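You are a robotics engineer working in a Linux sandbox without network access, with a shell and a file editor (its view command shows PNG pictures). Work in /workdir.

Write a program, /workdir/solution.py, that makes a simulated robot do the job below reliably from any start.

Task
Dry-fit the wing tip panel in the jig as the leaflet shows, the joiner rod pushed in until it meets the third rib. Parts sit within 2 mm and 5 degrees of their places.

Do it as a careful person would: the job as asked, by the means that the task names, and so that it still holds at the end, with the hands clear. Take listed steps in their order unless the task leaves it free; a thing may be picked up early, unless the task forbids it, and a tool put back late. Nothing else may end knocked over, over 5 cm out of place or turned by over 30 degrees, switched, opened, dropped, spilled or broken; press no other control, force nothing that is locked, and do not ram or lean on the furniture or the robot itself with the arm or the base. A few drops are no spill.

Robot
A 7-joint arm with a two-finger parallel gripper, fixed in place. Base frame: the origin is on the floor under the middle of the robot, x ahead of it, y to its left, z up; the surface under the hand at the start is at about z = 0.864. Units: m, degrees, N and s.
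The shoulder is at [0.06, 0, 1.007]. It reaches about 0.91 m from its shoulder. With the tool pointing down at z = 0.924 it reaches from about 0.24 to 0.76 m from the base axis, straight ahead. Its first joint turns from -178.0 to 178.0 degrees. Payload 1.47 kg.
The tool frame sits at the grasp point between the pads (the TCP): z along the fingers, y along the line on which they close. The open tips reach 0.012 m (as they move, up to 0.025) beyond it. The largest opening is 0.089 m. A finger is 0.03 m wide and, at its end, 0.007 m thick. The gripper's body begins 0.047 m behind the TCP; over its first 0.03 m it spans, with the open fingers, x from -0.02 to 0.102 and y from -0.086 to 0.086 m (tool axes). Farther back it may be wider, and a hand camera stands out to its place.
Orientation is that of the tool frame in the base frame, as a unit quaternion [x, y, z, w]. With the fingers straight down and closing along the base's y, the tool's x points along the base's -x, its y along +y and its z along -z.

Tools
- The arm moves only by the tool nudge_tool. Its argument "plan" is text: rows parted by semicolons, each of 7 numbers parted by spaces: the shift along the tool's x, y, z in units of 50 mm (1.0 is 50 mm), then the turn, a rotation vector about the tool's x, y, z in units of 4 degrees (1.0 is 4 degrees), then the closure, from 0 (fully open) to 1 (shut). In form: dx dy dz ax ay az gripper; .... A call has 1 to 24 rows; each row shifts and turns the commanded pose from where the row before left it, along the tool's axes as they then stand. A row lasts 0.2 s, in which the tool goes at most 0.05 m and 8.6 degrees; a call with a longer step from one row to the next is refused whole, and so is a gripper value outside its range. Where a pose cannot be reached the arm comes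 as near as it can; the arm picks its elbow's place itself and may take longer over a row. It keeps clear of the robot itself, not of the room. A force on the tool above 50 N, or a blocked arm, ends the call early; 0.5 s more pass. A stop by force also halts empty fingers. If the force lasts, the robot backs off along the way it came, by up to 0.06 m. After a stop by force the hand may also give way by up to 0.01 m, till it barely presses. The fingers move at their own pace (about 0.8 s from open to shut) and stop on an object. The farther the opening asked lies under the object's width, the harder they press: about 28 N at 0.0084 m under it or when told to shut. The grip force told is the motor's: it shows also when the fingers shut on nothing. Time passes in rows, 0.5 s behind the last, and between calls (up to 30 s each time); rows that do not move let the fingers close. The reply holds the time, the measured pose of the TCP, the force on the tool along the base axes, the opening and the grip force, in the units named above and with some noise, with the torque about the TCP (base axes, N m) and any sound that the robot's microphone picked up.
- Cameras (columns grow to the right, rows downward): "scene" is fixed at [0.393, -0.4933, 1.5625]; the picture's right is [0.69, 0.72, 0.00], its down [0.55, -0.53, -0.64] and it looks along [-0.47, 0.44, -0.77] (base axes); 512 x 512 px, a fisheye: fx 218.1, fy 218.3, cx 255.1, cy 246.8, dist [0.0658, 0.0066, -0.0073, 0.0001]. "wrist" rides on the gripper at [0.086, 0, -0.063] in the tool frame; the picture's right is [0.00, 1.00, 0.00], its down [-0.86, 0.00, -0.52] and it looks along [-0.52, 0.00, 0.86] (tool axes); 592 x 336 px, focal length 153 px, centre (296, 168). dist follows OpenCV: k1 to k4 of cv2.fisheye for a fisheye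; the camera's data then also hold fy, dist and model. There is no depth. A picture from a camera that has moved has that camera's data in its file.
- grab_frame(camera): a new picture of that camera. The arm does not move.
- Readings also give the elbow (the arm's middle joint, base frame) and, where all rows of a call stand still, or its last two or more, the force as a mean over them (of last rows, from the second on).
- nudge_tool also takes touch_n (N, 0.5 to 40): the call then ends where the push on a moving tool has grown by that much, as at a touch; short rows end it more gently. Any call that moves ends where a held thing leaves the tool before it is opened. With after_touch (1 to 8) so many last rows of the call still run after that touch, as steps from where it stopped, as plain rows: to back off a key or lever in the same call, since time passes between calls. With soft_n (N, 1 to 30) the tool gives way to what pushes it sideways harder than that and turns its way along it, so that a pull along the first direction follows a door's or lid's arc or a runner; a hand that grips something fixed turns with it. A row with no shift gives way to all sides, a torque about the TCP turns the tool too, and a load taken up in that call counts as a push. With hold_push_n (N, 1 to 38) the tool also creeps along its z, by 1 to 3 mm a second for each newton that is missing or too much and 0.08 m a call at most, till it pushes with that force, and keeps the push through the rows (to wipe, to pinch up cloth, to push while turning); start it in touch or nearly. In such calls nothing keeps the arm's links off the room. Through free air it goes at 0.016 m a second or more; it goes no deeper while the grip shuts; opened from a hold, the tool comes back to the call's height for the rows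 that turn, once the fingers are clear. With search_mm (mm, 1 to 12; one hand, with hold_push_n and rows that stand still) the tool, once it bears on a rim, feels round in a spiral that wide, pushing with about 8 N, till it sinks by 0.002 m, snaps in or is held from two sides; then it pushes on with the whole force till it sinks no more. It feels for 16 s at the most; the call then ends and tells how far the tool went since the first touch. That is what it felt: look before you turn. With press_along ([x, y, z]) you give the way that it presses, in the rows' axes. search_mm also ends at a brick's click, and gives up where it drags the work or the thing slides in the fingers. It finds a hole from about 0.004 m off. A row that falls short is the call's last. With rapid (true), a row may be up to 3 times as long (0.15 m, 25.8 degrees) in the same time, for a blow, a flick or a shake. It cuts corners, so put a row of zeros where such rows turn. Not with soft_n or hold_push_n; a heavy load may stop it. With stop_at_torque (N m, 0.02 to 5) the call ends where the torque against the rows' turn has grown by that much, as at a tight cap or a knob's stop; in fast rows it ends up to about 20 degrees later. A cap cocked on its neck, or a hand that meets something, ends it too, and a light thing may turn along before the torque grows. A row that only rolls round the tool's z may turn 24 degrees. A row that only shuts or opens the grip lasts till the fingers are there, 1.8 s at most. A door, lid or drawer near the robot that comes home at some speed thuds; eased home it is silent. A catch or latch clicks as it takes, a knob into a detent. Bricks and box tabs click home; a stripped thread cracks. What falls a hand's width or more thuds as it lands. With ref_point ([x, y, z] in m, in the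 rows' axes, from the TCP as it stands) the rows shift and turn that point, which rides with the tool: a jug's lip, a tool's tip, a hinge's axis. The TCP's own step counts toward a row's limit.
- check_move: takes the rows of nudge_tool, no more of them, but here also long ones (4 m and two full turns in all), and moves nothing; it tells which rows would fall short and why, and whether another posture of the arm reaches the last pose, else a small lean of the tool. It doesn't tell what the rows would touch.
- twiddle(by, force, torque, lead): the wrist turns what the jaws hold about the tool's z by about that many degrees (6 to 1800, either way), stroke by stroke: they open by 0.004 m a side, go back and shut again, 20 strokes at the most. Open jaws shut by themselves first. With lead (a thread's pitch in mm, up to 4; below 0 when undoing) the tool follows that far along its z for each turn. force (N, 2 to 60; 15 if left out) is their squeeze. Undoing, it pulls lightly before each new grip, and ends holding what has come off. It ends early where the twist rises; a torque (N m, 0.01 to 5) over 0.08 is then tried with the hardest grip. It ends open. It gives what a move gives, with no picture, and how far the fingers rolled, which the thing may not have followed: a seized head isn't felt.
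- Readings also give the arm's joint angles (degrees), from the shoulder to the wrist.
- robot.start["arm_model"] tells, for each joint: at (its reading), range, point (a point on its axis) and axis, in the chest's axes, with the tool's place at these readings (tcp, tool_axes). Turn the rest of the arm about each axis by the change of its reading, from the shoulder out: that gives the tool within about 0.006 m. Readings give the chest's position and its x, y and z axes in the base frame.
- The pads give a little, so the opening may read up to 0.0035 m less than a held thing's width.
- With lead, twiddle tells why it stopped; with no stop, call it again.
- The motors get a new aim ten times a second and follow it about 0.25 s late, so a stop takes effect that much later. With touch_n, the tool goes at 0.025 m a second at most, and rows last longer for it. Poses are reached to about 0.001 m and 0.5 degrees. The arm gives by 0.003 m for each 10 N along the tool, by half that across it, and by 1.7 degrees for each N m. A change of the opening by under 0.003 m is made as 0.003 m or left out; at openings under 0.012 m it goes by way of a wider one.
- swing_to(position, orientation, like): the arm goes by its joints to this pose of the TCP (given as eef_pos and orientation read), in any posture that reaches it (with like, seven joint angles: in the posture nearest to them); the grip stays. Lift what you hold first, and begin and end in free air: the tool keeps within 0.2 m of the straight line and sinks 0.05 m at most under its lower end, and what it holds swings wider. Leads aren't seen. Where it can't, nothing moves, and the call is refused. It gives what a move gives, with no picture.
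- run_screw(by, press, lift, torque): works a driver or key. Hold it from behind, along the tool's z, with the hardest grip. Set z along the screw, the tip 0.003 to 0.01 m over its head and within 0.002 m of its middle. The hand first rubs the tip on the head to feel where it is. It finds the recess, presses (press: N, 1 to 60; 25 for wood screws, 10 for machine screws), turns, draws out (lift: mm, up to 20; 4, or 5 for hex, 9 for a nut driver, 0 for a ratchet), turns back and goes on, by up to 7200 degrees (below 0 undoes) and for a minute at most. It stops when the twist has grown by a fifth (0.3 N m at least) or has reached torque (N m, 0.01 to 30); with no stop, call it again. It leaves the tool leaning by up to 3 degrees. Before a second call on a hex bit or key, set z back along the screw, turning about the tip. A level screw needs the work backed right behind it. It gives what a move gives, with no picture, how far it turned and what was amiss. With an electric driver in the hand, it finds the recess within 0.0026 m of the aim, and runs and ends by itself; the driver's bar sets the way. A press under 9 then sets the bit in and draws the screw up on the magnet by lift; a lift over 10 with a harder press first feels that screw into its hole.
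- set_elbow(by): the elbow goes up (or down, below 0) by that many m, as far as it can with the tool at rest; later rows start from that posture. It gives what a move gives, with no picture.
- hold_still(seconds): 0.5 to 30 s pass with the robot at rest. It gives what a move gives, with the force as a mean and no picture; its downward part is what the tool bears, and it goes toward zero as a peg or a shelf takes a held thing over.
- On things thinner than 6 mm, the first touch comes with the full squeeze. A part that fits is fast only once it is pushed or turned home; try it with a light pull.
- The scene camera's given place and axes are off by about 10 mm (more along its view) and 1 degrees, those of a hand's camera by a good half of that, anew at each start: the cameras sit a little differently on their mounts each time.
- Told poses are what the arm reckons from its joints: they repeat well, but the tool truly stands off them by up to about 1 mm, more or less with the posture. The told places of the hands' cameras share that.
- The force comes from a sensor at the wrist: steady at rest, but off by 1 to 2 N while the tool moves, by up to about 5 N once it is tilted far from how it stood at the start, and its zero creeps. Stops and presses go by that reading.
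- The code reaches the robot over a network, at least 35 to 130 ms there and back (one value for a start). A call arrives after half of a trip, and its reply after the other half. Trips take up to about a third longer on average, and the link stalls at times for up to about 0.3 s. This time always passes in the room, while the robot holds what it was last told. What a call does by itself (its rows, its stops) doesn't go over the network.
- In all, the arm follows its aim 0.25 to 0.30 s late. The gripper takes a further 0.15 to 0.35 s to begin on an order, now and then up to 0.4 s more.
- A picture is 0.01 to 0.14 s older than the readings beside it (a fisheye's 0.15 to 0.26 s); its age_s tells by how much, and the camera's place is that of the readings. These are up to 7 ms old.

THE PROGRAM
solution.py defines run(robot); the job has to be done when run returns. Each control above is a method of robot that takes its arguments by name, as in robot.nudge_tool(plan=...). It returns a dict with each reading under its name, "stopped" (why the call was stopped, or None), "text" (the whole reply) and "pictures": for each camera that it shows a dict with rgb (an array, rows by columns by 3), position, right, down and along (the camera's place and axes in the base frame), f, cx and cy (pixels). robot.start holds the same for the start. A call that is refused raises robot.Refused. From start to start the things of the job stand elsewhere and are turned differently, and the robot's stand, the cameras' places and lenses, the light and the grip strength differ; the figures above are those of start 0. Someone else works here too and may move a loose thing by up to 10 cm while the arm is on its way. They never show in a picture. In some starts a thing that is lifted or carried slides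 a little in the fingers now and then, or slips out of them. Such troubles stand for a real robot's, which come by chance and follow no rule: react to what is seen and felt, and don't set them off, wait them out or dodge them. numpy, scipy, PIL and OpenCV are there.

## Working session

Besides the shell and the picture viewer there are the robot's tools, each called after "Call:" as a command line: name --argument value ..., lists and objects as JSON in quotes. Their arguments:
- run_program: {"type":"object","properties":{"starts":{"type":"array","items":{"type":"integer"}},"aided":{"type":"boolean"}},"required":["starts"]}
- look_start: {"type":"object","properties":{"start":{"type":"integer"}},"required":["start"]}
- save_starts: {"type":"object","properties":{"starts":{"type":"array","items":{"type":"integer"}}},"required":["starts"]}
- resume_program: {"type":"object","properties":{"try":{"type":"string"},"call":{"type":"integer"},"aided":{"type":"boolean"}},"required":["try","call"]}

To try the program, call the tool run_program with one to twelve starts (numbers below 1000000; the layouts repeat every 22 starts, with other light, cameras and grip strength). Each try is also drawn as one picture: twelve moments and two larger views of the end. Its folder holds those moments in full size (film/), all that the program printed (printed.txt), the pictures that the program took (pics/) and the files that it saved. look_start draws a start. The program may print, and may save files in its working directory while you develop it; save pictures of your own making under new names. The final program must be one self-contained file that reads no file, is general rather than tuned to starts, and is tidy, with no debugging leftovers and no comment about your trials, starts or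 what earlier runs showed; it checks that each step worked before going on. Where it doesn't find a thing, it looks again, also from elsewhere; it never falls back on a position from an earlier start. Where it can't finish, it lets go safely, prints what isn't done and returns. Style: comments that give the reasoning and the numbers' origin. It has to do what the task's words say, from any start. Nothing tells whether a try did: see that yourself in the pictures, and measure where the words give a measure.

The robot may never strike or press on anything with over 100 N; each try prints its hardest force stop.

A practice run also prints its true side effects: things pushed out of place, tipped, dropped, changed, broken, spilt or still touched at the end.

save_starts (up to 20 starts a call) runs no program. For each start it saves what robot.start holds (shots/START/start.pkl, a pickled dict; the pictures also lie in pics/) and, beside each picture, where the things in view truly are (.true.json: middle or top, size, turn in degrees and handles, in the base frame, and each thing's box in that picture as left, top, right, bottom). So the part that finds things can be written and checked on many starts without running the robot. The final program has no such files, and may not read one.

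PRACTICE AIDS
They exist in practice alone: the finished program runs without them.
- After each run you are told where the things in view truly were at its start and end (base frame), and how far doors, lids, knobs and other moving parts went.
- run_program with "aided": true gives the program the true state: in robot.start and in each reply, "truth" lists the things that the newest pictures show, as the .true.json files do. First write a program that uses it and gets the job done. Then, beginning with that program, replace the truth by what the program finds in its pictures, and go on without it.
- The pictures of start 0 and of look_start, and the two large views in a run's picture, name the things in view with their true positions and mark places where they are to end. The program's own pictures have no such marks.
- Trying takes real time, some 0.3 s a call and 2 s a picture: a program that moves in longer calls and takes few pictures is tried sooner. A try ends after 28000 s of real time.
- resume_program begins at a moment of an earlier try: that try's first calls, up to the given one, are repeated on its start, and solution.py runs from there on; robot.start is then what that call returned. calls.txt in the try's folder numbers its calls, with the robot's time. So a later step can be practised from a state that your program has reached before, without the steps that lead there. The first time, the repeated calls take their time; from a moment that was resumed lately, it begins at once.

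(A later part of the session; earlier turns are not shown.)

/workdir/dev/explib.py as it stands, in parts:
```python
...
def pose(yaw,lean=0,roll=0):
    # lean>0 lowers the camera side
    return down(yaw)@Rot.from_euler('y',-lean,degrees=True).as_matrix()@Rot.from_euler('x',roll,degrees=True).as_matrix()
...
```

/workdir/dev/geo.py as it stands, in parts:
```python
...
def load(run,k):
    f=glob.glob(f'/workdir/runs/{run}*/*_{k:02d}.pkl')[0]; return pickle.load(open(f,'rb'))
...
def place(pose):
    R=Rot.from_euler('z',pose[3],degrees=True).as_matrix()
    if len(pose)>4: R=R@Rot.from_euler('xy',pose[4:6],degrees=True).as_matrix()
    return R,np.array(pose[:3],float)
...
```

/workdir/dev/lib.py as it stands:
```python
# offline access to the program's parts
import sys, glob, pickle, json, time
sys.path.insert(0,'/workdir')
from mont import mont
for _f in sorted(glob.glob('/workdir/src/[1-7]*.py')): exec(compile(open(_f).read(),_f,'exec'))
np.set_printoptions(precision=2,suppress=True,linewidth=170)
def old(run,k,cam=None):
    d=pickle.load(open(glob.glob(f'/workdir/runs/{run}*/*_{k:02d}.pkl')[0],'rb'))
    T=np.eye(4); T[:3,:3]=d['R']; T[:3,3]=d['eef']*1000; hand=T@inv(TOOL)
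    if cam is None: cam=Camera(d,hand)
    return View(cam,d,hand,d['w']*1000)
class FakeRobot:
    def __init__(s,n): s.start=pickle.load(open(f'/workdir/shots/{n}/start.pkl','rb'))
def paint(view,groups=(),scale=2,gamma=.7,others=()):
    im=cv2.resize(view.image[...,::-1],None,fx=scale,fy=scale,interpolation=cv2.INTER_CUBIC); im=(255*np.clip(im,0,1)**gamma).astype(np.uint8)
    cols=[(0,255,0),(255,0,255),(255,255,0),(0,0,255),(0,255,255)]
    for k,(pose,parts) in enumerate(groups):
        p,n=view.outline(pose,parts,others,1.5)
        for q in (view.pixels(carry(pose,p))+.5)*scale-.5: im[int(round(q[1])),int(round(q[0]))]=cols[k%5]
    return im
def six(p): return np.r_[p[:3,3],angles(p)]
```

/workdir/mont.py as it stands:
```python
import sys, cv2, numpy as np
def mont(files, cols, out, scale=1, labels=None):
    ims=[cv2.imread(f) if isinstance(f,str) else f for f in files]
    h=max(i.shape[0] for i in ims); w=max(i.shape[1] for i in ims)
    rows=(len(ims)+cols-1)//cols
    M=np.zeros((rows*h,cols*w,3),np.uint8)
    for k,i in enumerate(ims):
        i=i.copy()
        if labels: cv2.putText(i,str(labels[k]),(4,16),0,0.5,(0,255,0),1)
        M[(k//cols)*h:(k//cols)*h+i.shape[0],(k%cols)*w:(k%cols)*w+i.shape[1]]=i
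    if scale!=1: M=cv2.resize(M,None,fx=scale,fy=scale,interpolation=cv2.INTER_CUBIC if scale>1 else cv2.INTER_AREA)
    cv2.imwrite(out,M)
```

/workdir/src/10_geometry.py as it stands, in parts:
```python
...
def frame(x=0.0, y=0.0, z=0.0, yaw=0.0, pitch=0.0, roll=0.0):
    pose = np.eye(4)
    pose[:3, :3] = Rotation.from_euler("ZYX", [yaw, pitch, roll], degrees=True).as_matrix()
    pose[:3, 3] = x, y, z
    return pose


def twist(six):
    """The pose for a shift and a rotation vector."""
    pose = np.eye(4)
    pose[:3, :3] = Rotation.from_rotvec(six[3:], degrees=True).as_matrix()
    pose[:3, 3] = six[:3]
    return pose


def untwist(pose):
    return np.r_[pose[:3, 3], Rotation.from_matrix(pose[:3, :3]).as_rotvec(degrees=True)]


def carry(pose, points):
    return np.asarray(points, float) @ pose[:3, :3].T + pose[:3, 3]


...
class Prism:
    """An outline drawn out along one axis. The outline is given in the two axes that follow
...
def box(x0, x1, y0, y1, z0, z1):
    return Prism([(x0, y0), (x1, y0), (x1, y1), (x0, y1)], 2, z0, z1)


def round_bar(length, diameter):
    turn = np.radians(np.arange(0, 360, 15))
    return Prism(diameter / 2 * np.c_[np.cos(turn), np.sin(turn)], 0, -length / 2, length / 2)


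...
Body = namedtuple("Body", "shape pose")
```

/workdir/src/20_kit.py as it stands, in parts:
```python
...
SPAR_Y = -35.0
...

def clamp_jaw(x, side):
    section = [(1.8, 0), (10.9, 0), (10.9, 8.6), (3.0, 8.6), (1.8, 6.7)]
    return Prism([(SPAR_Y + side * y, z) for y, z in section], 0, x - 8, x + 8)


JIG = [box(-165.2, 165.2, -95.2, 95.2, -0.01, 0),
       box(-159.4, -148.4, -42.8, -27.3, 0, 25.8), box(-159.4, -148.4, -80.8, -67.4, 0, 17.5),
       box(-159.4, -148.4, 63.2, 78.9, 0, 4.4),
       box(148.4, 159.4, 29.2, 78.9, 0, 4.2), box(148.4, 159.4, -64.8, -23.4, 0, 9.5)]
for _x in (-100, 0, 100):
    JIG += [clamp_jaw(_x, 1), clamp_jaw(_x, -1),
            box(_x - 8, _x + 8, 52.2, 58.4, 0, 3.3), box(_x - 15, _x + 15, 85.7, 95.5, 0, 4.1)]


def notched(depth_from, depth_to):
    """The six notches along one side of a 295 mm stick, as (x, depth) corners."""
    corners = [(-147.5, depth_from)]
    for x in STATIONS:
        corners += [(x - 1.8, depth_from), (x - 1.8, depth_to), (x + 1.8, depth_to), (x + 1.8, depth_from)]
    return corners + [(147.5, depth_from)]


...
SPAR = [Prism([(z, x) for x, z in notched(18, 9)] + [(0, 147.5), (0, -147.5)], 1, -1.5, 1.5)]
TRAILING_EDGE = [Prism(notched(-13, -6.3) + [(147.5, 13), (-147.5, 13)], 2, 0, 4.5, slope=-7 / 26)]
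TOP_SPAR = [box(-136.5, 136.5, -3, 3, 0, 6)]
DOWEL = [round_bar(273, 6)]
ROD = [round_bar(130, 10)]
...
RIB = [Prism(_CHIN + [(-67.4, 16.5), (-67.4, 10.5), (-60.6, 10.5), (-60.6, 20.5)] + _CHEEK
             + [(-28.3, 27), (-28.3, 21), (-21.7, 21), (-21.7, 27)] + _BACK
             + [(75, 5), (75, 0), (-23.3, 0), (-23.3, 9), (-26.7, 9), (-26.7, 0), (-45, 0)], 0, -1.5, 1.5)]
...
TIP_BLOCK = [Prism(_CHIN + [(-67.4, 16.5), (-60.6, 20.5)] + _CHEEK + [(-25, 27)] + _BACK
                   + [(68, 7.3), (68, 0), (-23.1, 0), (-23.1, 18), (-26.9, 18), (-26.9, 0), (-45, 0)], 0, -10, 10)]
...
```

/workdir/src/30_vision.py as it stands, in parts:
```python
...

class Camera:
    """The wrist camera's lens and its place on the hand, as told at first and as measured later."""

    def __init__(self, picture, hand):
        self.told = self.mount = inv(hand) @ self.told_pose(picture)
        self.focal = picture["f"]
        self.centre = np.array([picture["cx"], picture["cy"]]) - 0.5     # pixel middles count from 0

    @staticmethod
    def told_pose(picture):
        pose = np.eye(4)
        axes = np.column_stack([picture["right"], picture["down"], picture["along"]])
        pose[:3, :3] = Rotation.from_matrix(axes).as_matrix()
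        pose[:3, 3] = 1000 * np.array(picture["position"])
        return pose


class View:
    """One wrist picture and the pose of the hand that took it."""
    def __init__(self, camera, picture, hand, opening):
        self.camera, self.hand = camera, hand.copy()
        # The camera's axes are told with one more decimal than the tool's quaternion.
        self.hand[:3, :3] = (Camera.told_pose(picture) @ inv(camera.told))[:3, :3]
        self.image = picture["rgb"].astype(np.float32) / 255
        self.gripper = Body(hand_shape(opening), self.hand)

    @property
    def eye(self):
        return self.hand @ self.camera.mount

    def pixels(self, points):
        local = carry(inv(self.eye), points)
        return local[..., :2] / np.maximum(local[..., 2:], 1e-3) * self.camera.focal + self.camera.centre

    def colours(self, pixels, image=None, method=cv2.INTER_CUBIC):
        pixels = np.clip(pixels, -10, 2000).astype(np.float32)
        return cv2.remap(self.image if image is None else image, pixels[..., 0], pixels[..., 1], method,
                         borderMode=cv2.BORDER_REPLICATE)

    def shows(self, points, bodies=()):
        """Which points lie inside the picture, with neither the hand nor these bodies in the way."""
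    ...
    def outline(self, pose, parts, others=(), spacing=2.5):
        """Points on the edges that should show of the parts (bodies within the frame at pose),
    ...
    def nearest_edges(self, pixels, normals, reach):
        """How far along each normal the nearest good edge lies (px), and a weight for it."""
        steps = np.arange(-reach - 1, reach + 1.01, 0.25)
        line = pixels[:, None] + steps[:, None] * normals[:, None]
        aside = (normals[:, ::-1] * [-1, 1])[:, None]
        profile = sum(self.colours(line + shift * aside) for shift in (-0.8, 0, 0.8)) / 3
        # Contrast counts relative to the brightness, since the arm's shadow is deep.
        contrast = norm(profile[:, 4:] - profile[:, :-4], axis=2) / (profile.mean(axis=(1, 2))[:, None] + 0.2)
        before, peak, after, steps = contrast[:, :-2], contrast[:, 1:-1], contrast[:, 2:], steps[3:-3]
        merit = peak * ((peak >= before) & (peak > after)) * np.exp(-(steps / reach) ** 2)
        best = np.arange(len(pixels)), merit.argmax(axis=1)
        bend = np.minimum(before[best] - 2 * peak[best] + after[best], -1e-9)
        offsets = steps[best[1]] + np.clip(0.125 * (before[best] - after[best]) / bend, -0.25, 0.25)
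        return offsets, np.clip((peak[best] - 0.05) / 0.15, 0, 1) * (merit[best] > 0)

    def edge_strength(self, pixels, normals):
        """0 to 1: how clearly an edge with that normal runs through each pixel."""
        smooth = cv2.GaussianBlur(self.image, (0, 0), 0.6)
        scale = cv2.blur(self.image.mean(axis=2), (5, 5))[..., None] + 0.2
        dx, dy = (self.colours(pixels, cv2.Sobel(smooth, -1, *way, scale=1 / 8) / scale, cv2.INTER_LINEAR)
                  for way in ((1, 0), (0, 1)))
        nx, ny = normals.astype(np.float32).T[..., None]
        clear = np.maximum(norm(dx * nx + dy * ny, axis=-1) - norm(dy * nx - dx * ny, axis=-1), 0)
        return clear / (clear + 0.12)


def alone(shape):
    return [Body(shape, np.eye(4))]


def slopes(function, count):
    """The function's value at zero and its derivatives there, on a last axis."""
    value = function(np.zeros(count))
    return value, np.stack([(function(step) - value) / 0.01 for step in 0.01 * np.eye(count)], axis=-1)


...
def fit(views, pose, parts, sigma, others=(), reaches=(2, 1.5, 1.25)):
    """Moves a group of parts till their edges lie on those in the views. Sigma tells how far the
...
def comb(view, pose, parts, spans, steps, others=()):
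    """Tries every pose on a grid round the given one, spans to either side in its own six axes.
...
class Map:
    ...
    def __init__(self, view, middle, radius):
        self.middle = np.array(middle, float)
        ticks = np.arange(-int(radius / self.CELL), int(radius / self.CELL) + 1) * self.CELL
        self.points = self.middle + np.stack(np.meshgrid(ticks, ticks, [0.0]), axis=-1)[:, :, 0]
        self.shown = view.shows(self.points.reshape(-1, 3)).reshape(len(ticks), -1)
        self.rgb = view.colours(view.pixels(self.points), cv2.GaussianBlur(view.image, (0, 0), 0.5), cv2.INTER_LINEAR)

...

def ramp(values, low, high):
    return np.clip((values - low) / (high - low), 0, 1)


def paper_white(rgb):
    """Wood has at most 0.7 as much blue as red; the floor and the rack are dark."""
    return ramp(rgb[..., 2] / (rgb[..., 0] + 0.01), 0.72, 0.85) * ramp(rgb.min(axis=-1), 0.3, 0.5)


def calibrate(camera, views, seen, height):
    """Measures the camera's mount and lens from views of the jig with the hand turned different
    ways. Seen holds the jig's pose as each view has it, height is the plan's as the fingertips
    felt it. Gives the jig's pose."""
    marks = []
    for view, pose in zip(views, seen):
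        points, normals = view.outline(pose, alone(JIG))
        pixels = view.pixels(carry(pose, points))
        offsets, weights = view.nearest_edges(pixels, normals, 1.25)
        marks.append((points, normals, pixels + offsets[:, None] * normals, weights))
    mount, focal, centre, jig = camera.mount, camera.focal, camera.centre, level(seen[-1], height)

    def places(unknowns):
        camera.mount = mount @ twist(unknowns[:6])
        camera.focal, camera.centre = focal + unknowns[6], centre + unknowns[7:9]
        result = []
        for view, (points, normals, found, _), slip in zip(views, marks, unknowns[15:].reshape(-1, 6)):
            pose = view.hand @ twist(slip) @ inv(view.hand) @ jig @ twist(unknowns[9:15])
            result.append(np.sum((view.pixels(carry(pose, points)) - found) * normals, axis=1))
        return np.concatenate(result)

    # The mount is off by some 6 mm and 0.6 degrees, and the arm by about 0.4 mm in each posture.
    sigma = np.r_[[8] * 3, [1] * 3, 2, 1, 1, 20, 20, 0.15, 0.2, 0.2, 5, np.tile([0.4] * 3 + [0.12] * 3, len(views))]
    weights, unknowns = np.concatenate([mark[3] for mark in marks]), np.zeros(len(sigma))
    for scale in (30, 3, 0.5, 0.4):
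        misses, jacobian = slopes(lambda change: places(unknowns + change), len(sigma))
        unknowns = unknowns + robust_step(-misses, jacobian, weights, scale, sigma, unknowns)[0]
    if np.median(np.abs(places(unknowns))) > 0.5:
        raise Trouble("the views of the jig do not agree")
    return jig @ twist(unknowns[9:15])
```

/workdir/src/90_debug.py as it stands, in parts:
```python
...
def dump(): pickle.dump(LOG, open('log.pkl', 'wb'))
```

```bash
cd /workdir; cat >> dev/lib.py <<'E'
def runlog(run,start):
    d=glob.glob(f'/workdir/runs/{run:03d}_start{start}')[0]; L=pickle.load(open(d+'/log.pkl','rb')); L['dir']=d
    L['files']=sorted(f for f in glob.glob(d+'/pics/*_wrist.png') if not f.endswith('000_wrist.png')); return L
def getview(L,k,cam=None):
    e=L['views'][k]; f=L['files'][k]; pic=json.load(open(f[:-3]+'json')); pic['rgb']=cv2.imread(f)[...,::-1].copy()
    if cam is None:
        cam=Camera(pic,e['hand']); cam.told,cam.mount,cam.focal,cam.centre=e['told'],e['mount'],e['focal'],e['centre']
    return View(cam,pic,e['hand'],e['opening'])
E
cat > /tmp/a.py <<'E'
exec(open('/workdir/dev/lib.py').read())
for s in (0,1,2,4,5,8,9,10,14,17,18,20):
    L=runlog(11,s); print(s,len(L['views']),len(L['files']),[(c['eef_pos'][2],c['contact_force'],c['grip_width'],c['stopped']) for c in L['calls'][6:7]])
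print(runlog(11,9)['calls'][6]['text']); print(runlog(11,5)['calls'][6]['text'])
E
python3 /tmp/a.py
```

```text
0 8 8 [(0.9044, [-0.1, -0.2, 0.5], 0.0, "stopped in row 7: the force on the tool changed by as much as was asked; the commanded pose now lies on the row's line, as far along as the tool got")]
1 7 7 [(0.9045, [0.0, -0.5, 0.3], 0.0, "stopped in row 8: the force on the tool changed by as much as was asked; the commanded pose now lies on the row's line, as far along as the tool got")]
2 7 7 [(0.9044, [0.1, -0.5, 0.8], 0.0, "stopped in row 6: the force on the tool changed by as much as was asked; the commanded pose now lies on the row's line, as far along as the tool got")]
4 7 7 [(0.9051, [-0.2, -0.2, 1.2], 0.0, "stopped in row 8: the force on the tool changed by as much as was asked; the commanded pose now lies on the row's line, as far along as the tool got")]
5 7 7 [(0.9058, [-0.4, 0.2, 0.6], 0.0, "stopped in row 7: the force on the tool changed by as much as was asked; the commanded pose now lies on the row's line, as far along as the tool got")]
8 7 7 [(0.904, [0.0, -0.6, 1.1], 0.0, "stopped in row 8: the force on the tool changed by as much as was asked; the commanded pose now lies on the row's line, as far along as the tool got")]
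9 7 7 [(0.9019, [-0.4, -0.4, 0.8], 0.0, "stopped in row 9: the force on the tool changed by as much as was asked; the commanded pose now lies on the row's line, as far along as the tool got")]
10 7 7 [(0.9043, [-0.3, -0.5, 1.0], 0.0, "stopped in row 8: the force on the tool changed by as much as was asked; the commanded pose now lies on the row's line, as far along as the tool got")]
14 7 7 [(0.9045, [-0.3, -0.1, 0.7], 0.0, "stopped in row 9: the force on the tool changed by as much as was asked; the commanded pose now lies on the row's line, as far along as the tool got")]
17 7 7 [(0.9044, [-0.2, -0.1, 0.7], 0.0, "stopped in row 8: the force on the tool changed by as much as was asked; the commanded pose now lies on the row's line, as far along as the tool got")]
18 7 7 [(0.9045, [-0.4, 0.0, 0.9], 0.0, "stopped in row 9: the force on the tool changed by as much as was asked; the commanded pose now lies on the row's line, as far along as the tool got")]
20 7 7 [(0.9042, [-0.2, -0.2, 0.8], 0.0, "stopped in row 8: the force on the tool changed by as much as was asked; the commanded pose now lies on the row's line, as far along as the tool got")]
t: 24.4
eef_pos: [0.4525, 0.4903, 0.9019]
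orientation: [0.923, 0.385, -0.001, 0.0]
contact_force: [-0.4, -0.4, 0.8]
torque: [-0.02, -0.01, 0.0]
grip_width: 0.0
grasp_force: 20.2
joint angles: [50.2, 34.4, 1.5, 79.9, -0.9, 65.8, 6.5]
elbow: [0.1921, 0.1611, 1.219]
joints allow a turn about the tool's z of: [180.0, -200.0]
chest position: [0.0, -0.0002, 1.0069]
chest axes: [[1.0, 0.0, 0.0], [0.0, 1.0, 0.0], [0.0, 0.0, 1.0]]
stopped in row 9: the force on the tool changed by as much as was asked; the commanded pose now lies on the row's line, as far along as the tool got
t: 23.3
eef_pos: [0.3476, 0.4527, 0.9058]
orientation: [0.922, 0.388, 0.0, 0.001]
contact_force: [-0.4, 0.2, 0.6]
torque: [-0.08, -0.04, 0.01]
grip_width: 0.0
grasp_force: 23.0
joint angles: [46.4, 16.3, 12.4, 107.0, -4.2, 57.2, 14.9]
elbow: [0.143, 0.103, 1.274]
joints allow a turn about the tool's z of: [170.0, -220.0]
chest position: [0.0, -0.0, 1.007]
chest axes: [[1.0, 0.0, 0.0], [0.0, 1.0, 0.0], [0.0, 0.0, 1.0]]
stopped in row 7: the force on the tool changed by as much as was asked; the commanded pose now lies on the row's line, as far along as the tool got
```

```bash
cd /workdir; cat > /tmp/a.py <<'E'
exec(open('/workdir/dev/lib.py').read())
for s in (0,1,2,4,5,8,9,10,14,17,18,20):
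    L=runlog(11,s); out=[]
    for g in (1,1.6,2.2):
        V=[getview(L,0)]; cam=V[0].camera; V+=[getview(L,k,cam) for k in range(1,5)]
        J=L['jig']; e=L['views'][5]; cam.mount=e['mount']; cam.focal=153.; cam.centre=np.array([295.5,167.5])
        seen=[];bias=[]
        for v in V:
            p,_=comb(v,J,alone(JIG),(4,4,4,0,0,0),1); p=fit([v],p,alone(JIG),[5,5,5,1,1,1],reaches=(3,2)).pose
            v.image=v.image**g
            f=fit([v],p,alone(JIG),[5,5,5,1,1,1],reaches=(1.5,1.25)); seen.append(f.pose)
            P,n=v.outline(f.pose,alone(JIG)); px=v.pixels(carry(f.pose,P)); o,w=v.nearest_edges(px,n,1.25)
            pol=np.sign((v.colours((px+1.2*n)[:,None])-v.colours((px-1.2*n)[:,None]))[:,0].sum(1)); k=w>.5
            bias.append(np.median((o*pol)[k]))
        calibrate(cam,V,seen,J[2,3]); out.append(f'{np.array(bias)} f {cam.focal:.1f} cy {cam.centre[1]:.1f}')
    print(s,' | '.join(out))
E
python3 /tmp/a.py
```

```text
0 [-0.04 -0.   -0.01 -0.06 -0.03] f 154.3 cy 168.1 | [0.01 0.02 0.03 0.01 0.07] f 153.4 cy 167.5 | [0.05 0.06 0.06 0.06 0.14] f 152.7 cy 167.0
1 [-0.02  0.03  0.02  0.02  0.05] f 153.2 cy 167.4 | [0.   0.05 0.04 0.06 0.09] f 152.8 cy 167.1 | [0.02 0.07 0.05 0.08 0.13] f 152.5 cy 166.9
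2 [-0.01  0.02  0.01  0.02  0.07] f 153.4 cy 167.5 | [0.02 0.04 0.03 0.04 0.12] f 153.0 cy 167.3 | [0.04 0.07 0.05 0.06 0.15] f 152.6 cy 167.0
4 [-0.04 -0.01 -0.02 -0.    0.03] f 153.9 cy 167.7 | [-0.01  0.03  0.01  0.05  0.08] f 153.4 cy 167.3 | [0.02 0.04 0.03 0.09 0.12] f 153.0 cy 167.0
5 [-0.12 -0.07 -0.07 -0.16 -0.14] f 156.2 cy 169.1 | [-0.05 -0.01 -0.02 -0.06 -0.  ] f 154.5 cy 168.1 | [0.03 0.06 0.04 0.03 0.1 ] f 153.3 cy 167.3
8 [-0.06 -0.01 -0.02 -0.03  0.01] f 153.8 cy 167.9 | [-0.02  0.03  0.02  0.03  0.09] f 152.9 cy 167.3 | [0.03 0.07 0.05 0.07 0.14] f 152.2 cy 166.9
9 [-0.05  0.   -0.02 -0.03  0.02] f 154.0 cy 167.7 | [-0.01  0.04  0.01  0.02  0.08] f 153.2 cy 167.2 | [0.02 0.06 0.03 0.06 0.13] f 152.6 cy 166.8
10 [-0.11 -0.07 -0.05 -0.13 -0.07] f 155.2 cy 168.5 | [-0.04  0.    0.01 -0.    0.05] f 153.8 cy 167.6 | [0.02 0.06 0.06 0.09 0.13] f 152.7 cy 167.0
14 [-0.13 -0.07 -0.04 -0.11 -0.11] f 156.1 cy 168.8 | [-0.05 -0.01 -0.   -0.04  0.01] f 154.4 cy 167.9 | [0.02 0.04 0.04 0.01 0.11] f 153.2 cy 167.2
17 [-0.05  0.02  0.    0.02  0.03] f 154.2 cy 167.8 | [-0.01  0.06  0.03  0.05  0.09] f 153.6 cy 167.5 | [0.01 0.08 0.05 0.09 0.13] f 153.0 cy 167.2
18 [-0.03  0.03  0.01 -0.01  0.06] f 153.5 cy 167.7 | [-0.    0.06  0.04  0.04  0.09] f 153.0 cy 167.3 | [0.02 0.08 0.04 0.06 0.12] f 152.6 cy 167.1
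20 [-0.12 -0.07 -0.07 -0.12 -0.11] f 155.7 cy 168.7 | [-0.05  0.   -0.   -0.    0.01] f 154.1 cy 167.8 | [0.02 0.06 0.04 0.08 0.09] f 153.0 cy 167.1
```

```bash
cd /workdir; python3 - <<'E'
import re
p='src/30_vision.py'; s=open(p).read()
s=s.replace('''        self.image = picture["rgb"].astype(np.float32) / 255
''','''        self.image = picture["rgb"].astype(np.float32) / 255
        # The lens blurs the light itself, so only in linear values do edges keep their place.
        self.light = self.image ** 2.2
''')
s=s.replace('''        profile = sum(self.colours(line + shift * aside) for shift in (-0.8, 0, 0.8)) / 3
        # Contrast counts relative to the brightness, since the arm's shadow is deep.
        contrast = norm(profile[:, 4:] - profile[:, :-4], axis=2) / (profile.mean(axis=(1, 2))[:, None] + 0.2)
''','''        profile = sum(sample(self.light, line + shift * aside, cv2.INTER_CUBIC) for shift in (-0.8, 0, 0.8)) / 3
        # Contrast counts relative to the brightness, since the arm's shadow is deep.
        bright = np.abs(profile).mean(axis=(1, 2))[:, None] + 1e-3
        contrast = norm(profile[:, 4:] - profile[:, :-4], axis=2) / (bright + 0.2 * np.sqrt(bright))
''')
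s=s.replace("np.clip((peak[best] - 0.05) / 0.15, 0, 1)","ramp(peak[best], 0.1, 0.4)")
s=s.replace('''    def colours(self, pixels, image=None, method=cv2.INTER_CUBIC):
        pixels = np.clip(pixels, -10, 2000).astype(np.float32)
        return cv2.remap(self.image if image is None else image, pixels[..., 0], pixels[..., 1], method,
                         borderMode=cv2.BORDER_REPLICATE)

''','')
s=s.replace('''        dx, dy = (self.colours(pixels, cv2.Sobel(smooth, -1, *way, scale=1 / 8) / scale, cv2.INTER_LINEAR)
                  for way in ((1, 0), (0, 1)))''','''        dx, dy = (sample(cv2.Sobel(smooth, -1, *way, scale=1 / 8) / scale, pixels) for way in ((1, 0), (0, 1)))''')
s=s.replace("view.colours(view.pixels(self.points), cv2.GaussianBlur(view.image, (0, 0), 0.5), cv2.INTER_LINEAR)","sample(cv2.GaussianBlur(view.image, (0, 0), 0.5), view.pixels(self.points))")
s=s.replace('''def ramp(values, low, high):
    return np.clip((values - low) / (high - low), 0, 1)


''','')
s=s.replace('''class Camera:''','''def ramp(values, low, high):
    return np.clip((values - low) / (high - low), 0, 1)


def sample(image, pixels, method=cv2.INTER_LINEAR):
    pixels = np.clip(pixels, -10, 2000).astype(np.float32)
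    return cv2.remap(image, pixels[..., 0], pixels[..., 1], method, borderMode=cv2.BORDER_REPLICATE)


class Camera:''')
s=s.replace("lens and its place on the hand, as told at first and as measured later","lens, and its place on the hand as told at first and as measured later")
s=s.replace("mount and lens from views","mount from views")
s=s.replace("mount, focal, centre, jig = camera.mount, camera.focal, camera.centre, level","mount, jig = camera.mount, level")
s=s.replace("        camera.focal, camera.centre = focal + unknowns[6], centre + unknowns[7:9]\n","")
s=s.replace("unknowns[15:]","unknowns[12:]").replace("unknowns[9:15]","unknowns[6:12]").replace("[1] * 3, 2, 1, 1, 20","[1] * 3, 20")
open(p,'w').write(s)
E
cat >> dev/lib.py <<'E'
def dimfit(items,par,build,prior=1.0,sigma=(1,1,1,.3,.3,.3),reaches=(2,1.5,1.25,1.25),others=()):
    """items: list of [view,pose]; build(par)->parts. Fits the dims and each view's pose."""
    keys=list(par); p0=np.array([par[k] for k in keys],float); x=p0.copy(); G=[it[1] for it in items]
    def E(x):
        out=[]
        for part in build(dict(zip(keys,x))): out.append(carry(part.pose,np.vstack([q.edges[:,:2] for q in part.shape])))
        return np.vstack(out)
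    pr=np.array([prior.get(k,1.0) if isinstance(prior,dict) else prior for k in keys])
    for reach in reaches:
        parts=build(dict(zip(keys,x))); E0=E(x); dE=np.stack([(E(x+.01*e)-E0)/.01 for e in np.eye(len(x))],-1)
        n=len(x); N=n+6*len(items); H=np.zeros((N,N)); b=np.zeros(N); res=[]
        for i,it in enumerate(items):
            v=it[0]; it[1]=fit([v],it[1],parts,sigma,others,reaches=(reach,)).pose; pose=it[1]
            P,nr=v.outline(pose,parts,others)
            d=E0[:,1]-E0[:,0]; t=np.clip(np.einsum('nej,ej->ne',P[:,None]-E0[None,:,0],d)/((d*d).sum(1)+1e-9),0,1)
            k=norm(E0[None,:,0]+t[...,None]*d-P[:,None],axis=2).argmin(1); t=t[np.arange(len(P)),k][:,None,None]
            px,J6=slopes(lambda s:v.pixels(carry(pose@twist(s),P)),6); J6=np.einsum('ni,nij->nj',nr,J6)
            Jd=np.einsum('nj,njk->nk',J6[:,:3],(1-t)*dE[k,0]+t*dE[k,1]); o,w=v.nearest_edges(px,nr,reach); res.append(o[w>.3])
            w=w/(1+(o/(reach/3))**2)/.4**2; J=np.c_[Jd,J6]; ix=np.r_[:n,n+6*i:n+6*i+6]
            H[np.ix_(ix,ix)]+=J.T@(w[:,None]*J); b[ix]+=J.T@(w*o)
            h=1/np.array(sigma)**2; H[ix[n:],ix[n:]]+=h; b[ix[n:]]-=h*untwist(inv(G[i])@pose)
        H[range(n),range(n)]+=1/pr**2; b[:n]-=(x-p0)/pr**2; s=np.linalg.solve(H,b); x+=s[:n]
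        for i,it in enumerate(items): it[1]=it[1]@twist(s[n+6*i:n+6*i+6])
    print('mad',1.48*np.median(np.abs(np.concatenate(res))))
    r=dict(zip(keys,x)); print({k:round(float(v),2) for k,v in r.items()}); return r
def survey3():
    V=[old('006',0)]; cam=V[0].camera; V+=[old('006',k,cam) for k in range(1,61)]
    J=frame(267,523,880,-45); seen=[fit([v],comb(v,J,alone(JIG),(9,9,6,0,0,0),(1.5,1.5,2,1,1,1))[0],alone(JIG),[5,5,5,1,1,1],reaches=(3,2,1.5,1.25)).pose for v in V[:30]]
    J=calibrate(cam,V[:30],seen,880.3); print(six(J),untwist(inv(cam.told)@cam.mount)); return V,J
E
cat > /tmp/a.py <<'E'
exec(open('/workdir/dev/lib.py').read())
V,J=survey3(); pickle.dump((V[0].camera.mount,J),open('dev/cal3.pkl','wb'))
items=[[v,J] for v in V[:30]]
for s in (1,2,4,18,17,8):
    L=runlog(11,s)
    for k in (1,2,3,4):
        v=getview(L,k); v.camera.mount=L['views'][5]['mount']; items.append([v,fit([v],comb(v,L['jig'],alone(JIG),(4,4,4,0,0,0),1)[0],alone(JIG),[5,5,5,1,1,1]).pose])
par=dict(W=165,H=95,cx=100,cw=8,cy=-35,ci=1.8,co=10.9,ch=8.6,c2=3,c3=6.7,e0=148.4,e1=159.4,py0=-42.8,py1=-27.3,ph=25.8,qy0=-80.8,qy1=-67.4,qh=17.5,ry0=63.2,ry1=78.9,rh=4.4,ty0=29.2,ty1=78.9,th=4.2,uy0=-64.8,uy1=-23.4,uh=9.5,fy0=52.2,fy1=58.4,fh=3.3,fw=8,by0=85.7,by1=95.5,bh=4.1,bw=15)
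def build(p):
    g=type('o',(),p); S=[box(-g.W,g.W,-g.H,g.H,-.01,0),box(-g.e1,-g.e0,g.py0,g.py1,0,g.ph),box(-g.e1,-g.e0,g.qy0,g.qy1,0,g.qh),box(-g.e1,-g.e0,g.ry0,g.ry1,0,g.rh),box(g.e0,g.e1,g.ty0,g.ty1,0,g.th),box(g.e0,g.e1,g.uy0,g.uy1,0,g.uh)]
    for x in (-g.cx,0,g.cx):
        for s in (1,-1): S.append(Prism([(g.cy+s*y,z) for y,z in [(g.ci,0),(g.co,0),(g.co,g.ch),(g.c2,g.ch),(g.ci,g.c3)]],0,x-g.cw,x+g.cw))
        S+=[box(x-g.fw,x+g.fw,g.fy0,g.fy1,0,g.fh),box(x-g.bw,x+g.bw,g.by0,g.by1,0,g.bh)]
    return alone(S)
dimfit(items,par,build,dict(W=.003,cx=.003),sigma=(2,2,2,.5,.5,.5))
E
python3 /tmp/a.py
```

```text
[268.2  523.76 880.51 -44.94  -0.06   0.2 ] [ 4.08 -3.29 -4.32  0.48 -0.32  0.44]
mad 0.1947596526145935
{'W': 165.0, 'H': 95.02, 'cx': 100.0, 'cw': 8.03, 'cy': -34.99, 'ci': 1.77, 'co': 11.06, 'ch': 8.77, 'c2': 3.27, 'c3': 6.8, 'e0': 148.13, 'e1': 159.3, 'py0': -42.81, 'py1': -27.14, 'ph': 25.63, 'qy0': -80.78, 'qy1': -67.17, 'qh': 17.68, 'ry0': 63.08, 'ry1': 79.0, 'rh': 4.45, 'ty0': 29.16, 'ty1': 79.02, 'th': 4.46, 'uy0': -64.82, 'uy1': -23.03, 'uh': 9.66, 'fy0': 52.1, 'fy1': 58.57, 'fh': 3.41, 'fw': 7.91, 'by0': 85.65, 'by1': 94.59, 'bh': 4.35, 'bw': 14.91}
```

```bash
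cd /workdir; python3 - <<'E'
p='src/20_kit.py'; s=open(p).read()
a=s.index('def clamp_jaw'); b=s.index('def notched')
s=s[:a]+'''def clamp_jaw(x, side):
    section = [(1.8, 0), (11, 0), (11, 8.8), (3.3, 8.8), (1.8, 6.8)]
    return Prism([(SPAR_Y + side * y, z) for y, z in section], 0, x - 8, x + 8)


JIG = [box(-165, 165, -95, 95, -0.01, 0),
       box(-159.3, -148.1, -42.8, -27.2, 0, 25.7), box(-159.3, -148.1, -80.8, -67.2, 0, 17.7),
       box(-159.3, -148.1, 63.1, 79, 0, 4.5),
       box(148.1, 159.3, 29.1, 79, 0, 4.5), box(148.1, 159.3, -64.9, -23, 0, 9.7)]
for _x in (-100, 0, 100):
    JIG += [clamp_jaw(_x, 1), clamp_jaw(_x, -1),
            box(_x - 8, _x + 8, 52.1, 58.6, 0, 3.4), box(_x - 15, _x + 15, 85.6, 94.8, 0, 4.4)]


'''+s[b:]
open(p,'w').write(s)
E
cat >> dev/lib.py <<'E'
def views3():
    m,J=pickle.load(open('/workdir/dev/cal3.pkl','rb')); V=[old('006',0)]; cam=V[0].camera; cam.mount=m
    return V+[old('006',k,cam) for k in range(1,61)],J
def crop(v,im,pose,w=130,h=70,scale=4):
    c=v.pixels(pose[:3,3][None])[0]; x=int(np.clip(c[0]-w/2,0,592-w))*scale; y=int(np.clip(c[1]-h/2,0,336-h))*scale; return im[y:y+h*scale,x:x+w*scale]
E
cat > /tmp/a.py <<'E'
exec(open('/workdir/dev/lib.py').read())
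V,J=views3(); ims=[]
B=frame(39,669,864.2,-143)@frame(0,3.5)
best=[]
for fl in (0,180):
    P=frame(39,669,864.2,-143+fl)@frame(0,3.5); p,sc=comb(V[52],P,alone(TIP_BLOCK),(4,4,0,0,0,2),1); f=fit(V[51:57],p,alone(TIP_BLOCK),(3,3,.5,.2,.2,2)); print(fl,sc,f.support,six(f.pose)); best.append((f.support,f.pose))
B=max(best,key=lambda t:t[0])[1]
for k in (51,52,53,55,56,59): ims.append(crop(V[k],paint(V[k],[(B,alone(TIP_BLOCK))],3,.5),B,200,130,3))
R=frame(-94,614,884,-58)
for k in (57,58,59,60,30,5): ims.append(crop(V[k],paint(V[k],[(R,alone(ROD))],3,.45),R,200,130,3))
mont(ims,3,'v/a.png')
E
python3 /tmp/a.py
```

```text
0 0.54877216 0.5842198581560284 [  41.3   666.67  865.25 -142.9     0.33    0.21]
180 0.23465523 0.22390722569134702 [ 36.42 671.51 863.79  37.94   0.25   1.22]
```

View /workdir/v/a.png

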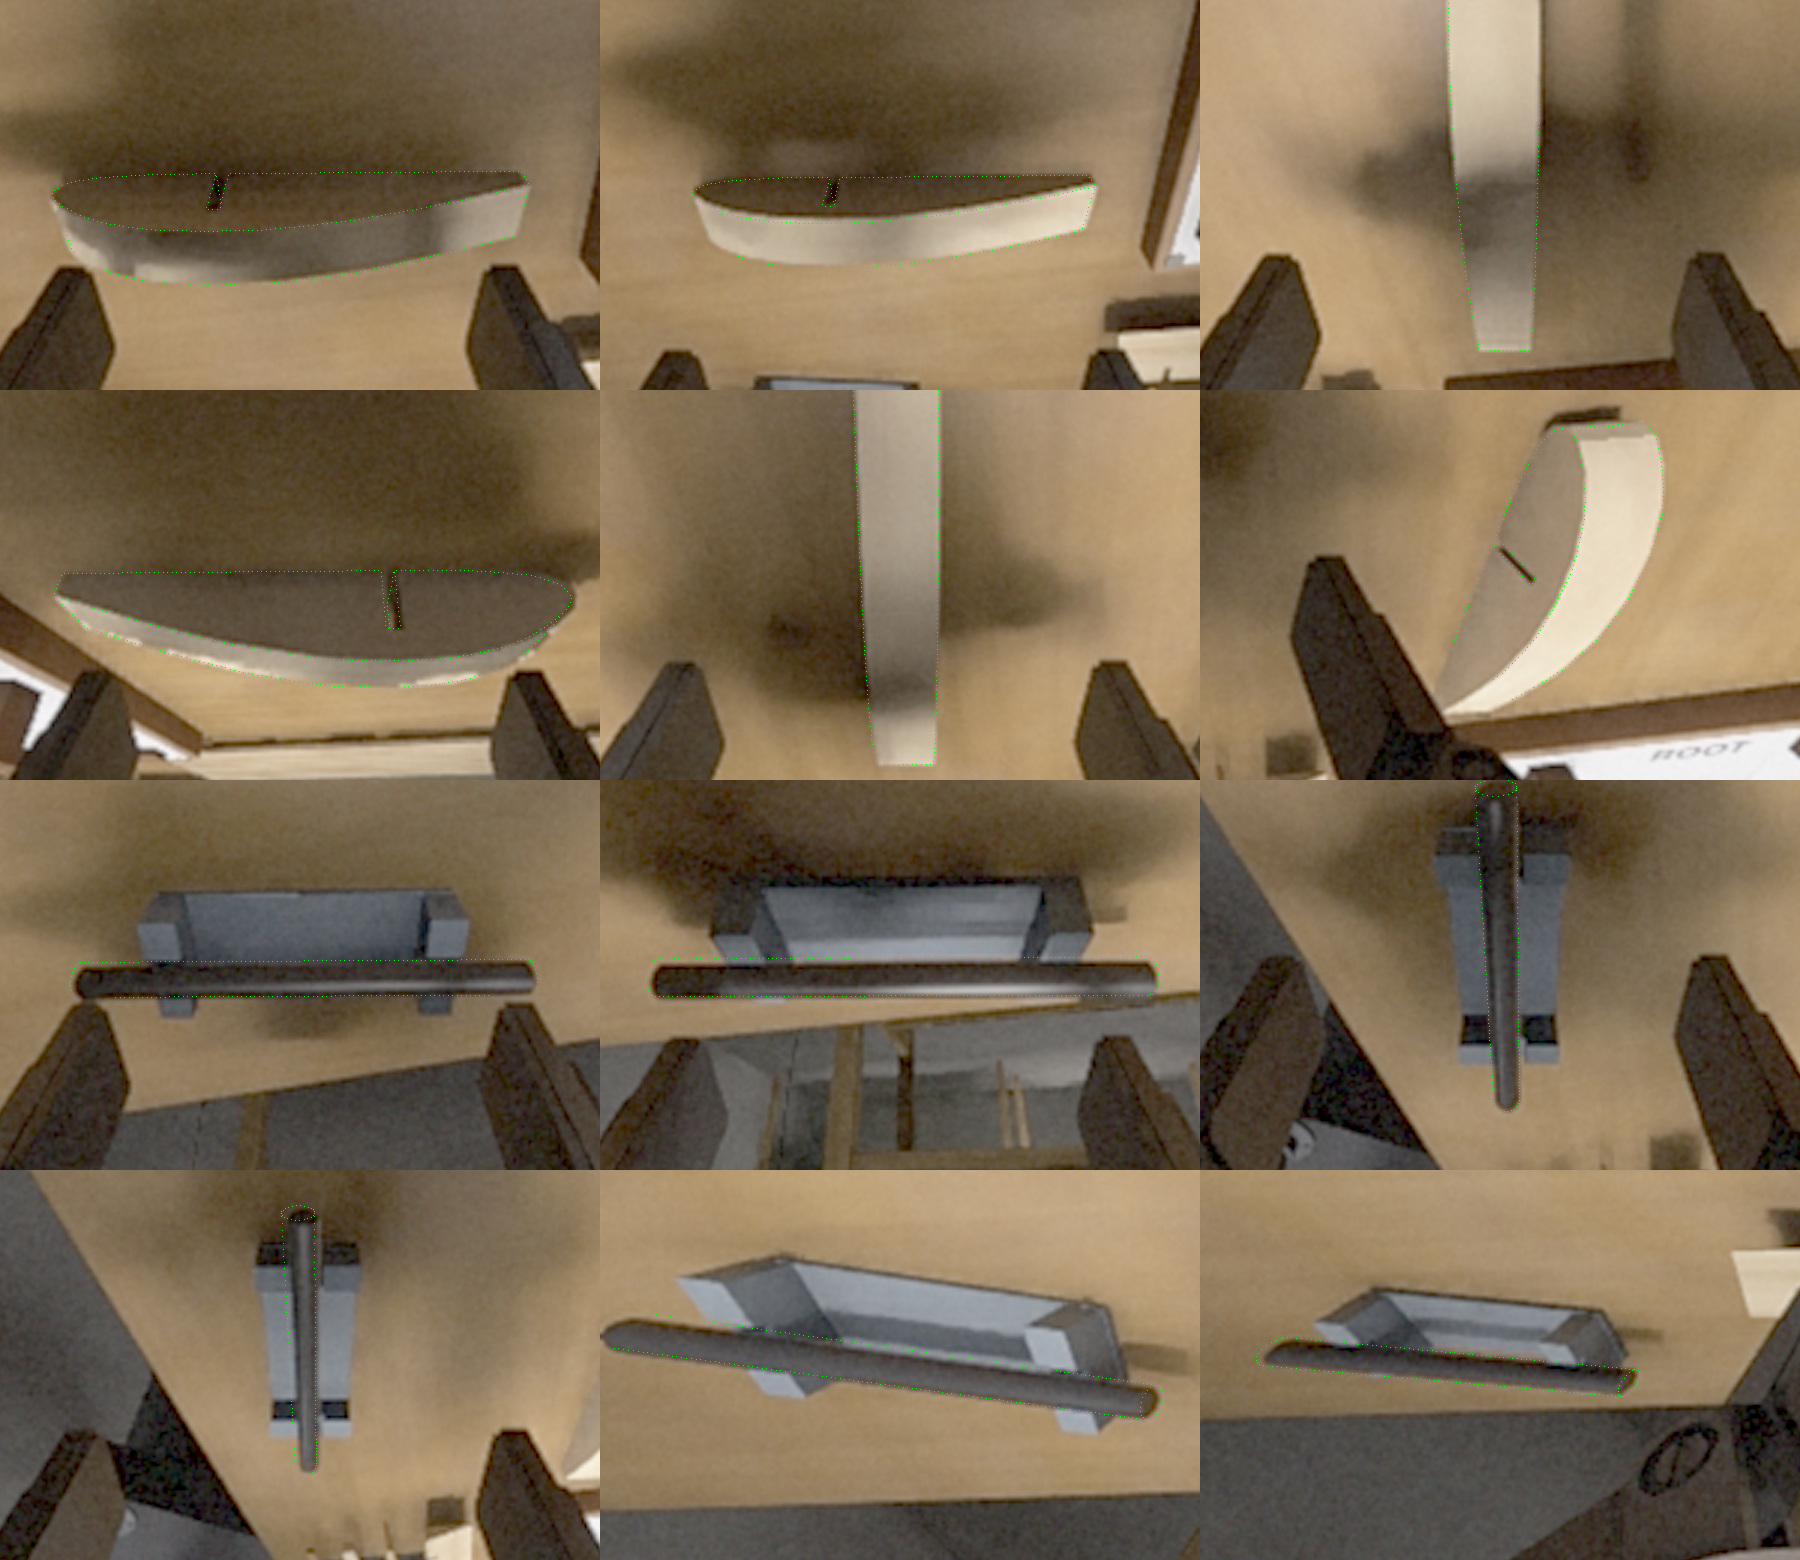

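```bash
cd /workdir; cat > /tmp/a.py <<'E'
exec(open('/workdir/dev/lib.py').read())
V,J=views3(); ims=[]; O=lambda p:type('o',(),p); I=np.eye(4)
B=frame(41.3,666.67,864.2,-142.9)
TY=[-72.5,-67.4,-60.6,-55,-47,-38,-25,-10,0,15,30,45,60]; TZ=[12.5,16.5,20.5,22.9,25,26.5,27,26.6,25.3,22.7,18.9,14.7,9.9]
par=dict(th=10,ty=68,tz=7.3,s0=-26.9,s1=-23.1,sh=18,n=-74.7,nz=9,b1=1,b2=2.1,b3=5,**{f't{i}':z for i,z in enumerate(TZ)})
def build(p):
    g=O(p); return alone([Prism([(-57,g.b1),(-66,g.b2),(-72.5,g.b3),(g.n,g.nz)]+[(y,p[f't{i}']) for i,y in enumerate(TY)]+[(g.ty,g.tz),(g.ty,0),(g.s1,0),(g.s1,g.sh),(g.s0,g.sh),(g.s0,0),(-45,0)],0,-g.th,g.th)])
it=[[V[k],B] for k in (51,52,53,54,55,56,59,20,5,3)]
for i in it: i[1]=fit([i[0]],comb(i[0],B,build(par),(2,2,2,0,0,1),1)[0],build(par),(1,1,1,.3,.3,.3)).pose
p=dimfit(it,par,build,dict(t6=.05,ty=.1,nz=.3))
R=frame(-94,614,864.2,-58)
par=dict(bx=45,by=15,bh=3,px=35,py=15,ph=20,sw=5.5,sf=14,rz=19.5,L=128,D=10,ry=0)
def build(p):
    g=O(p); sec=[(-g.py,g.bh),(g.py,g.bh),(g.py,g.ph),(g.sw,g.ph),(g.sw,g.sf),(-g.sw,g.sf),(-g.sw,g.ph),(-g.py,g.ph)]
    return [Body([box(-g.bx,g.bx,-g.by,g.by,0,g.bh),Prism(sec,0,g.px,g.bx),Prism(sec,0,-g.bx,-g.px)],I),Body([round_bar(g.L,g.D)],frame(0,g.ry,g.rz))]
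it=[[V[k],R] for k in (57,58,59,60,30,31,5,51)]
for i in it: i[1]=fit([i[0]],comb(i[0],R,build(par),(2,2,2,0,0,1),1)[0],build(par),(1,1,1,.3,.3,.3)).pose
p=dimfit(it,par,build,2,reaches=(3,2,2,1.5,1.25,1.25)); print(np.array([six(i[1]) for i in it]))
for v,P in it[:6]: ims.append(crop(v,paint(v,[(P,build(p))],3,.45),P,200,130,3))
H=frame(441.2,224.2,864.2,-27)
par=dict(hx=90,y0=-65,y1=60,bh=8,a0=-52,a1=-42,c0=29,c1=41,ah=15.5,rz=8,pitch=28,ax=90)
def build(p):
    g=O(p); return [Body([box(-g.hx,g.hx,g.y0,g.y1,0,g.bh),box(-g.ax,g.ax,g.a0,g.a1,g.bh,g.ah),box(-g.ax,g.ax,g.c0,g.c1,g.bh,g.ah)],I)]+[Body(RIB,frame((i-2.5)*g.pitch,0,g.rz)) for i in range(6)]
it=[[V[k],H] for k in range(42,51)]
for i in it: i[1]=fit([i[0]],comb(i[0],H,build(par),(2,2,2,0,0,1),1)[0],build(par),(1,1,1,.3,.3,.3)).pose
p=dimfit(it,par,build,2,reaches=(3,2,2,1.5,1.25,1.25)); print(np.array([six(i[1]) for i in it]))
for v,P in [it[k] for k in (1,2,8)]: ims.append(crop(v,paint(v,[(P,build(p))],3,.45),P,200,130,3))
S=frame(116,417,864.2,-47)
par=dict(bx=80,y0=-54,y1=50,bh=3,cx=70,ch=18,sz=11,ey=33.7,ez=18,ty=-24,tz=16,dy=-47.5,dz=19)
def build(p):
    g=O(p); return [Body([box(-g.bx,g.bx,g.y0,g.y1,0,g.bh),box(-g.bx,-g.cx,g.y0,g.y1,g.bh,g.ch),box(g.cx,g.bx,g.y0,g.y1,g.bh,g.ch)],I),Body(SPAR,frame(z=g.sz)),Body(TRAILING_EDGE,frame(0,g.ey,g.ez)),Body(TOP_SPAR,frame(0,g.ty,g.tz)),Body(DOWEL,frame(0,g.dy,g.dz))]
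it=[[V[k],S] for k in range(30,42)]
for i in it: i[1]=fit([i[0]],comb(i[0],S,build(par),(2,2,2,0,0,1),1)[0],build(par),(1,1,1,.3,.3,.3)).pose
p=dimfit(it,par,build,1,reaches=(3,2,2,1.5,1.25,1.25)); print(np.array([six(i[1]) for i in it]))
for v,P in [it[k] for k in (2,6,8)]: ims.append(crop(v,paint(v,[(P,build(p))],3,.45),P@frame(60),200,130,3))
mont(ims,3,'v/a.png')
E
python3 /tmp/a.py
```

```text
mad 0.17371392130851745
{'th': 9.92, 'ty': 68.0, 'tz': 7.93, 's0': -26.8, 's1': -23.04, 'sh': 18.53, 'n': -75.0, 'nz': 8.85, 'b1': 0.57, 'b2': 1.2, 'b3': 4.53, 't0': 12.68, 't1': 17.2, 't2': 20.45, 't3': 22.57, 't4': 24.73, 't5': 26.11, 't6': 26.97, 't7': 26.36, 't8': 25.2, 't9': 22.62, 't10': 19.16, 't11': 14.97, 't12': 10.41}
mad 0.38317789835855365
{'bx': 45.43, 'by': 17.3, 'bh': 2.98, 'px': 35.38, 'py': 17.21, 'ph': 18.09, 'sw': 5.39, 'sf': 14.74, 'rz': 19.52, 'L': 129.02, 'D': 9.59, 'ry': -0.22}
[[-93.32 614.39 863.51 -57.46   0.14  -0.37]
 [-94.35 613.43 865.13 -57.95   0.37  -1.73]
 [-93.26 613.21 864.12 -57.62  -0.26   0.05]
 [-91.82 613.82 863.84 -57.88   0.08   0.17]
 [-89.16 612.41 868.57 -56.37  -1.25   0.95]
 [-90.3  614.01 865.82 -56.43  -0.27  -0.74]
 [-88.9  613.68 866.06 -56.62  -0.38  -0.7 ]
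 [-92.78 615.44 862.65 -57.97   0.25   1.3 ]]
mad 0.3177538585662842
{'hx': 89.22, 'y0': -65.2, 'y1': 59.17, 'bh': 7.31, 'a0': -51.36, 'a1': -41.9, 'c0': 28.82, 'c1': 40.75, 'ah': 15.76, 'rz': 8.55, 'pitch': 27.87, 'ax': 89.48}
[[442.16 224.23 864.97 -26.58  -0.34   0.41]
 [441.68 224.72 864.41 -26.54  -0.24   0.32]
 [441.89 224.95 863.89 -26.62  -0.18   0.52]
 [441.96 224.92 864.   -26.55  -0.07   0.49]
 [441.73 224.16 863.82 -26.58  -0.13   0.29]
 [441.67 224.22 863.69 -26.64  -0.27   0.36]
 [441.   224.73 864.43 -26.56  -0.3    0.31]
 [441.68 225.13 865.04 -26.66  -0.59   0.23]
 [441.32 225.33 864.57 -26.51  -0.24   0.49]]
mad 0.2768762877583504
{'bx': 80.04, 'y0': -54.22, 'y1': 49.98, 'bh': 2.98, 'cx': 70.06, 'ch': 17.58, 'sz': 10.82, 'ey': 33.89, 'ez': 17.47, 'ty': -23.84, 'tz': 16.3, 'dy': -46.66, 'dz': 19.46}
[[115.06 417.47 864.59 -46.45  -0.01   0.24]
 [115.45 416.85 864.38 -46.54  -0.06   0.49]
 [116.18 417.22 864.31 -46.5   -0.16   0.31]
 [115.44 416.65 864.12 -46.5   -0.15   0.63]
 [116.74 416.94 863.32 -46.55  -0.31   0.28]
 [115.81 416.56 863.29 -46.57  -0.22   0.52]
 [116.46 416.39 864.03 -46.55  -0.37   0.63]
 [116.29 416.09 863.25 -46.58  -0.3    0.46]
 [115.54 416.48 864.27 -46.51  -0.24   0.55]
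 [115.36 417.43 864.9  -46.45  -0.08   0.29]
 [115.95 417.56 865.38 -46.55  -0.1    0.55]
 [115.99 417.54 864.87 -46.47  -0.1    0.6 ]]
```

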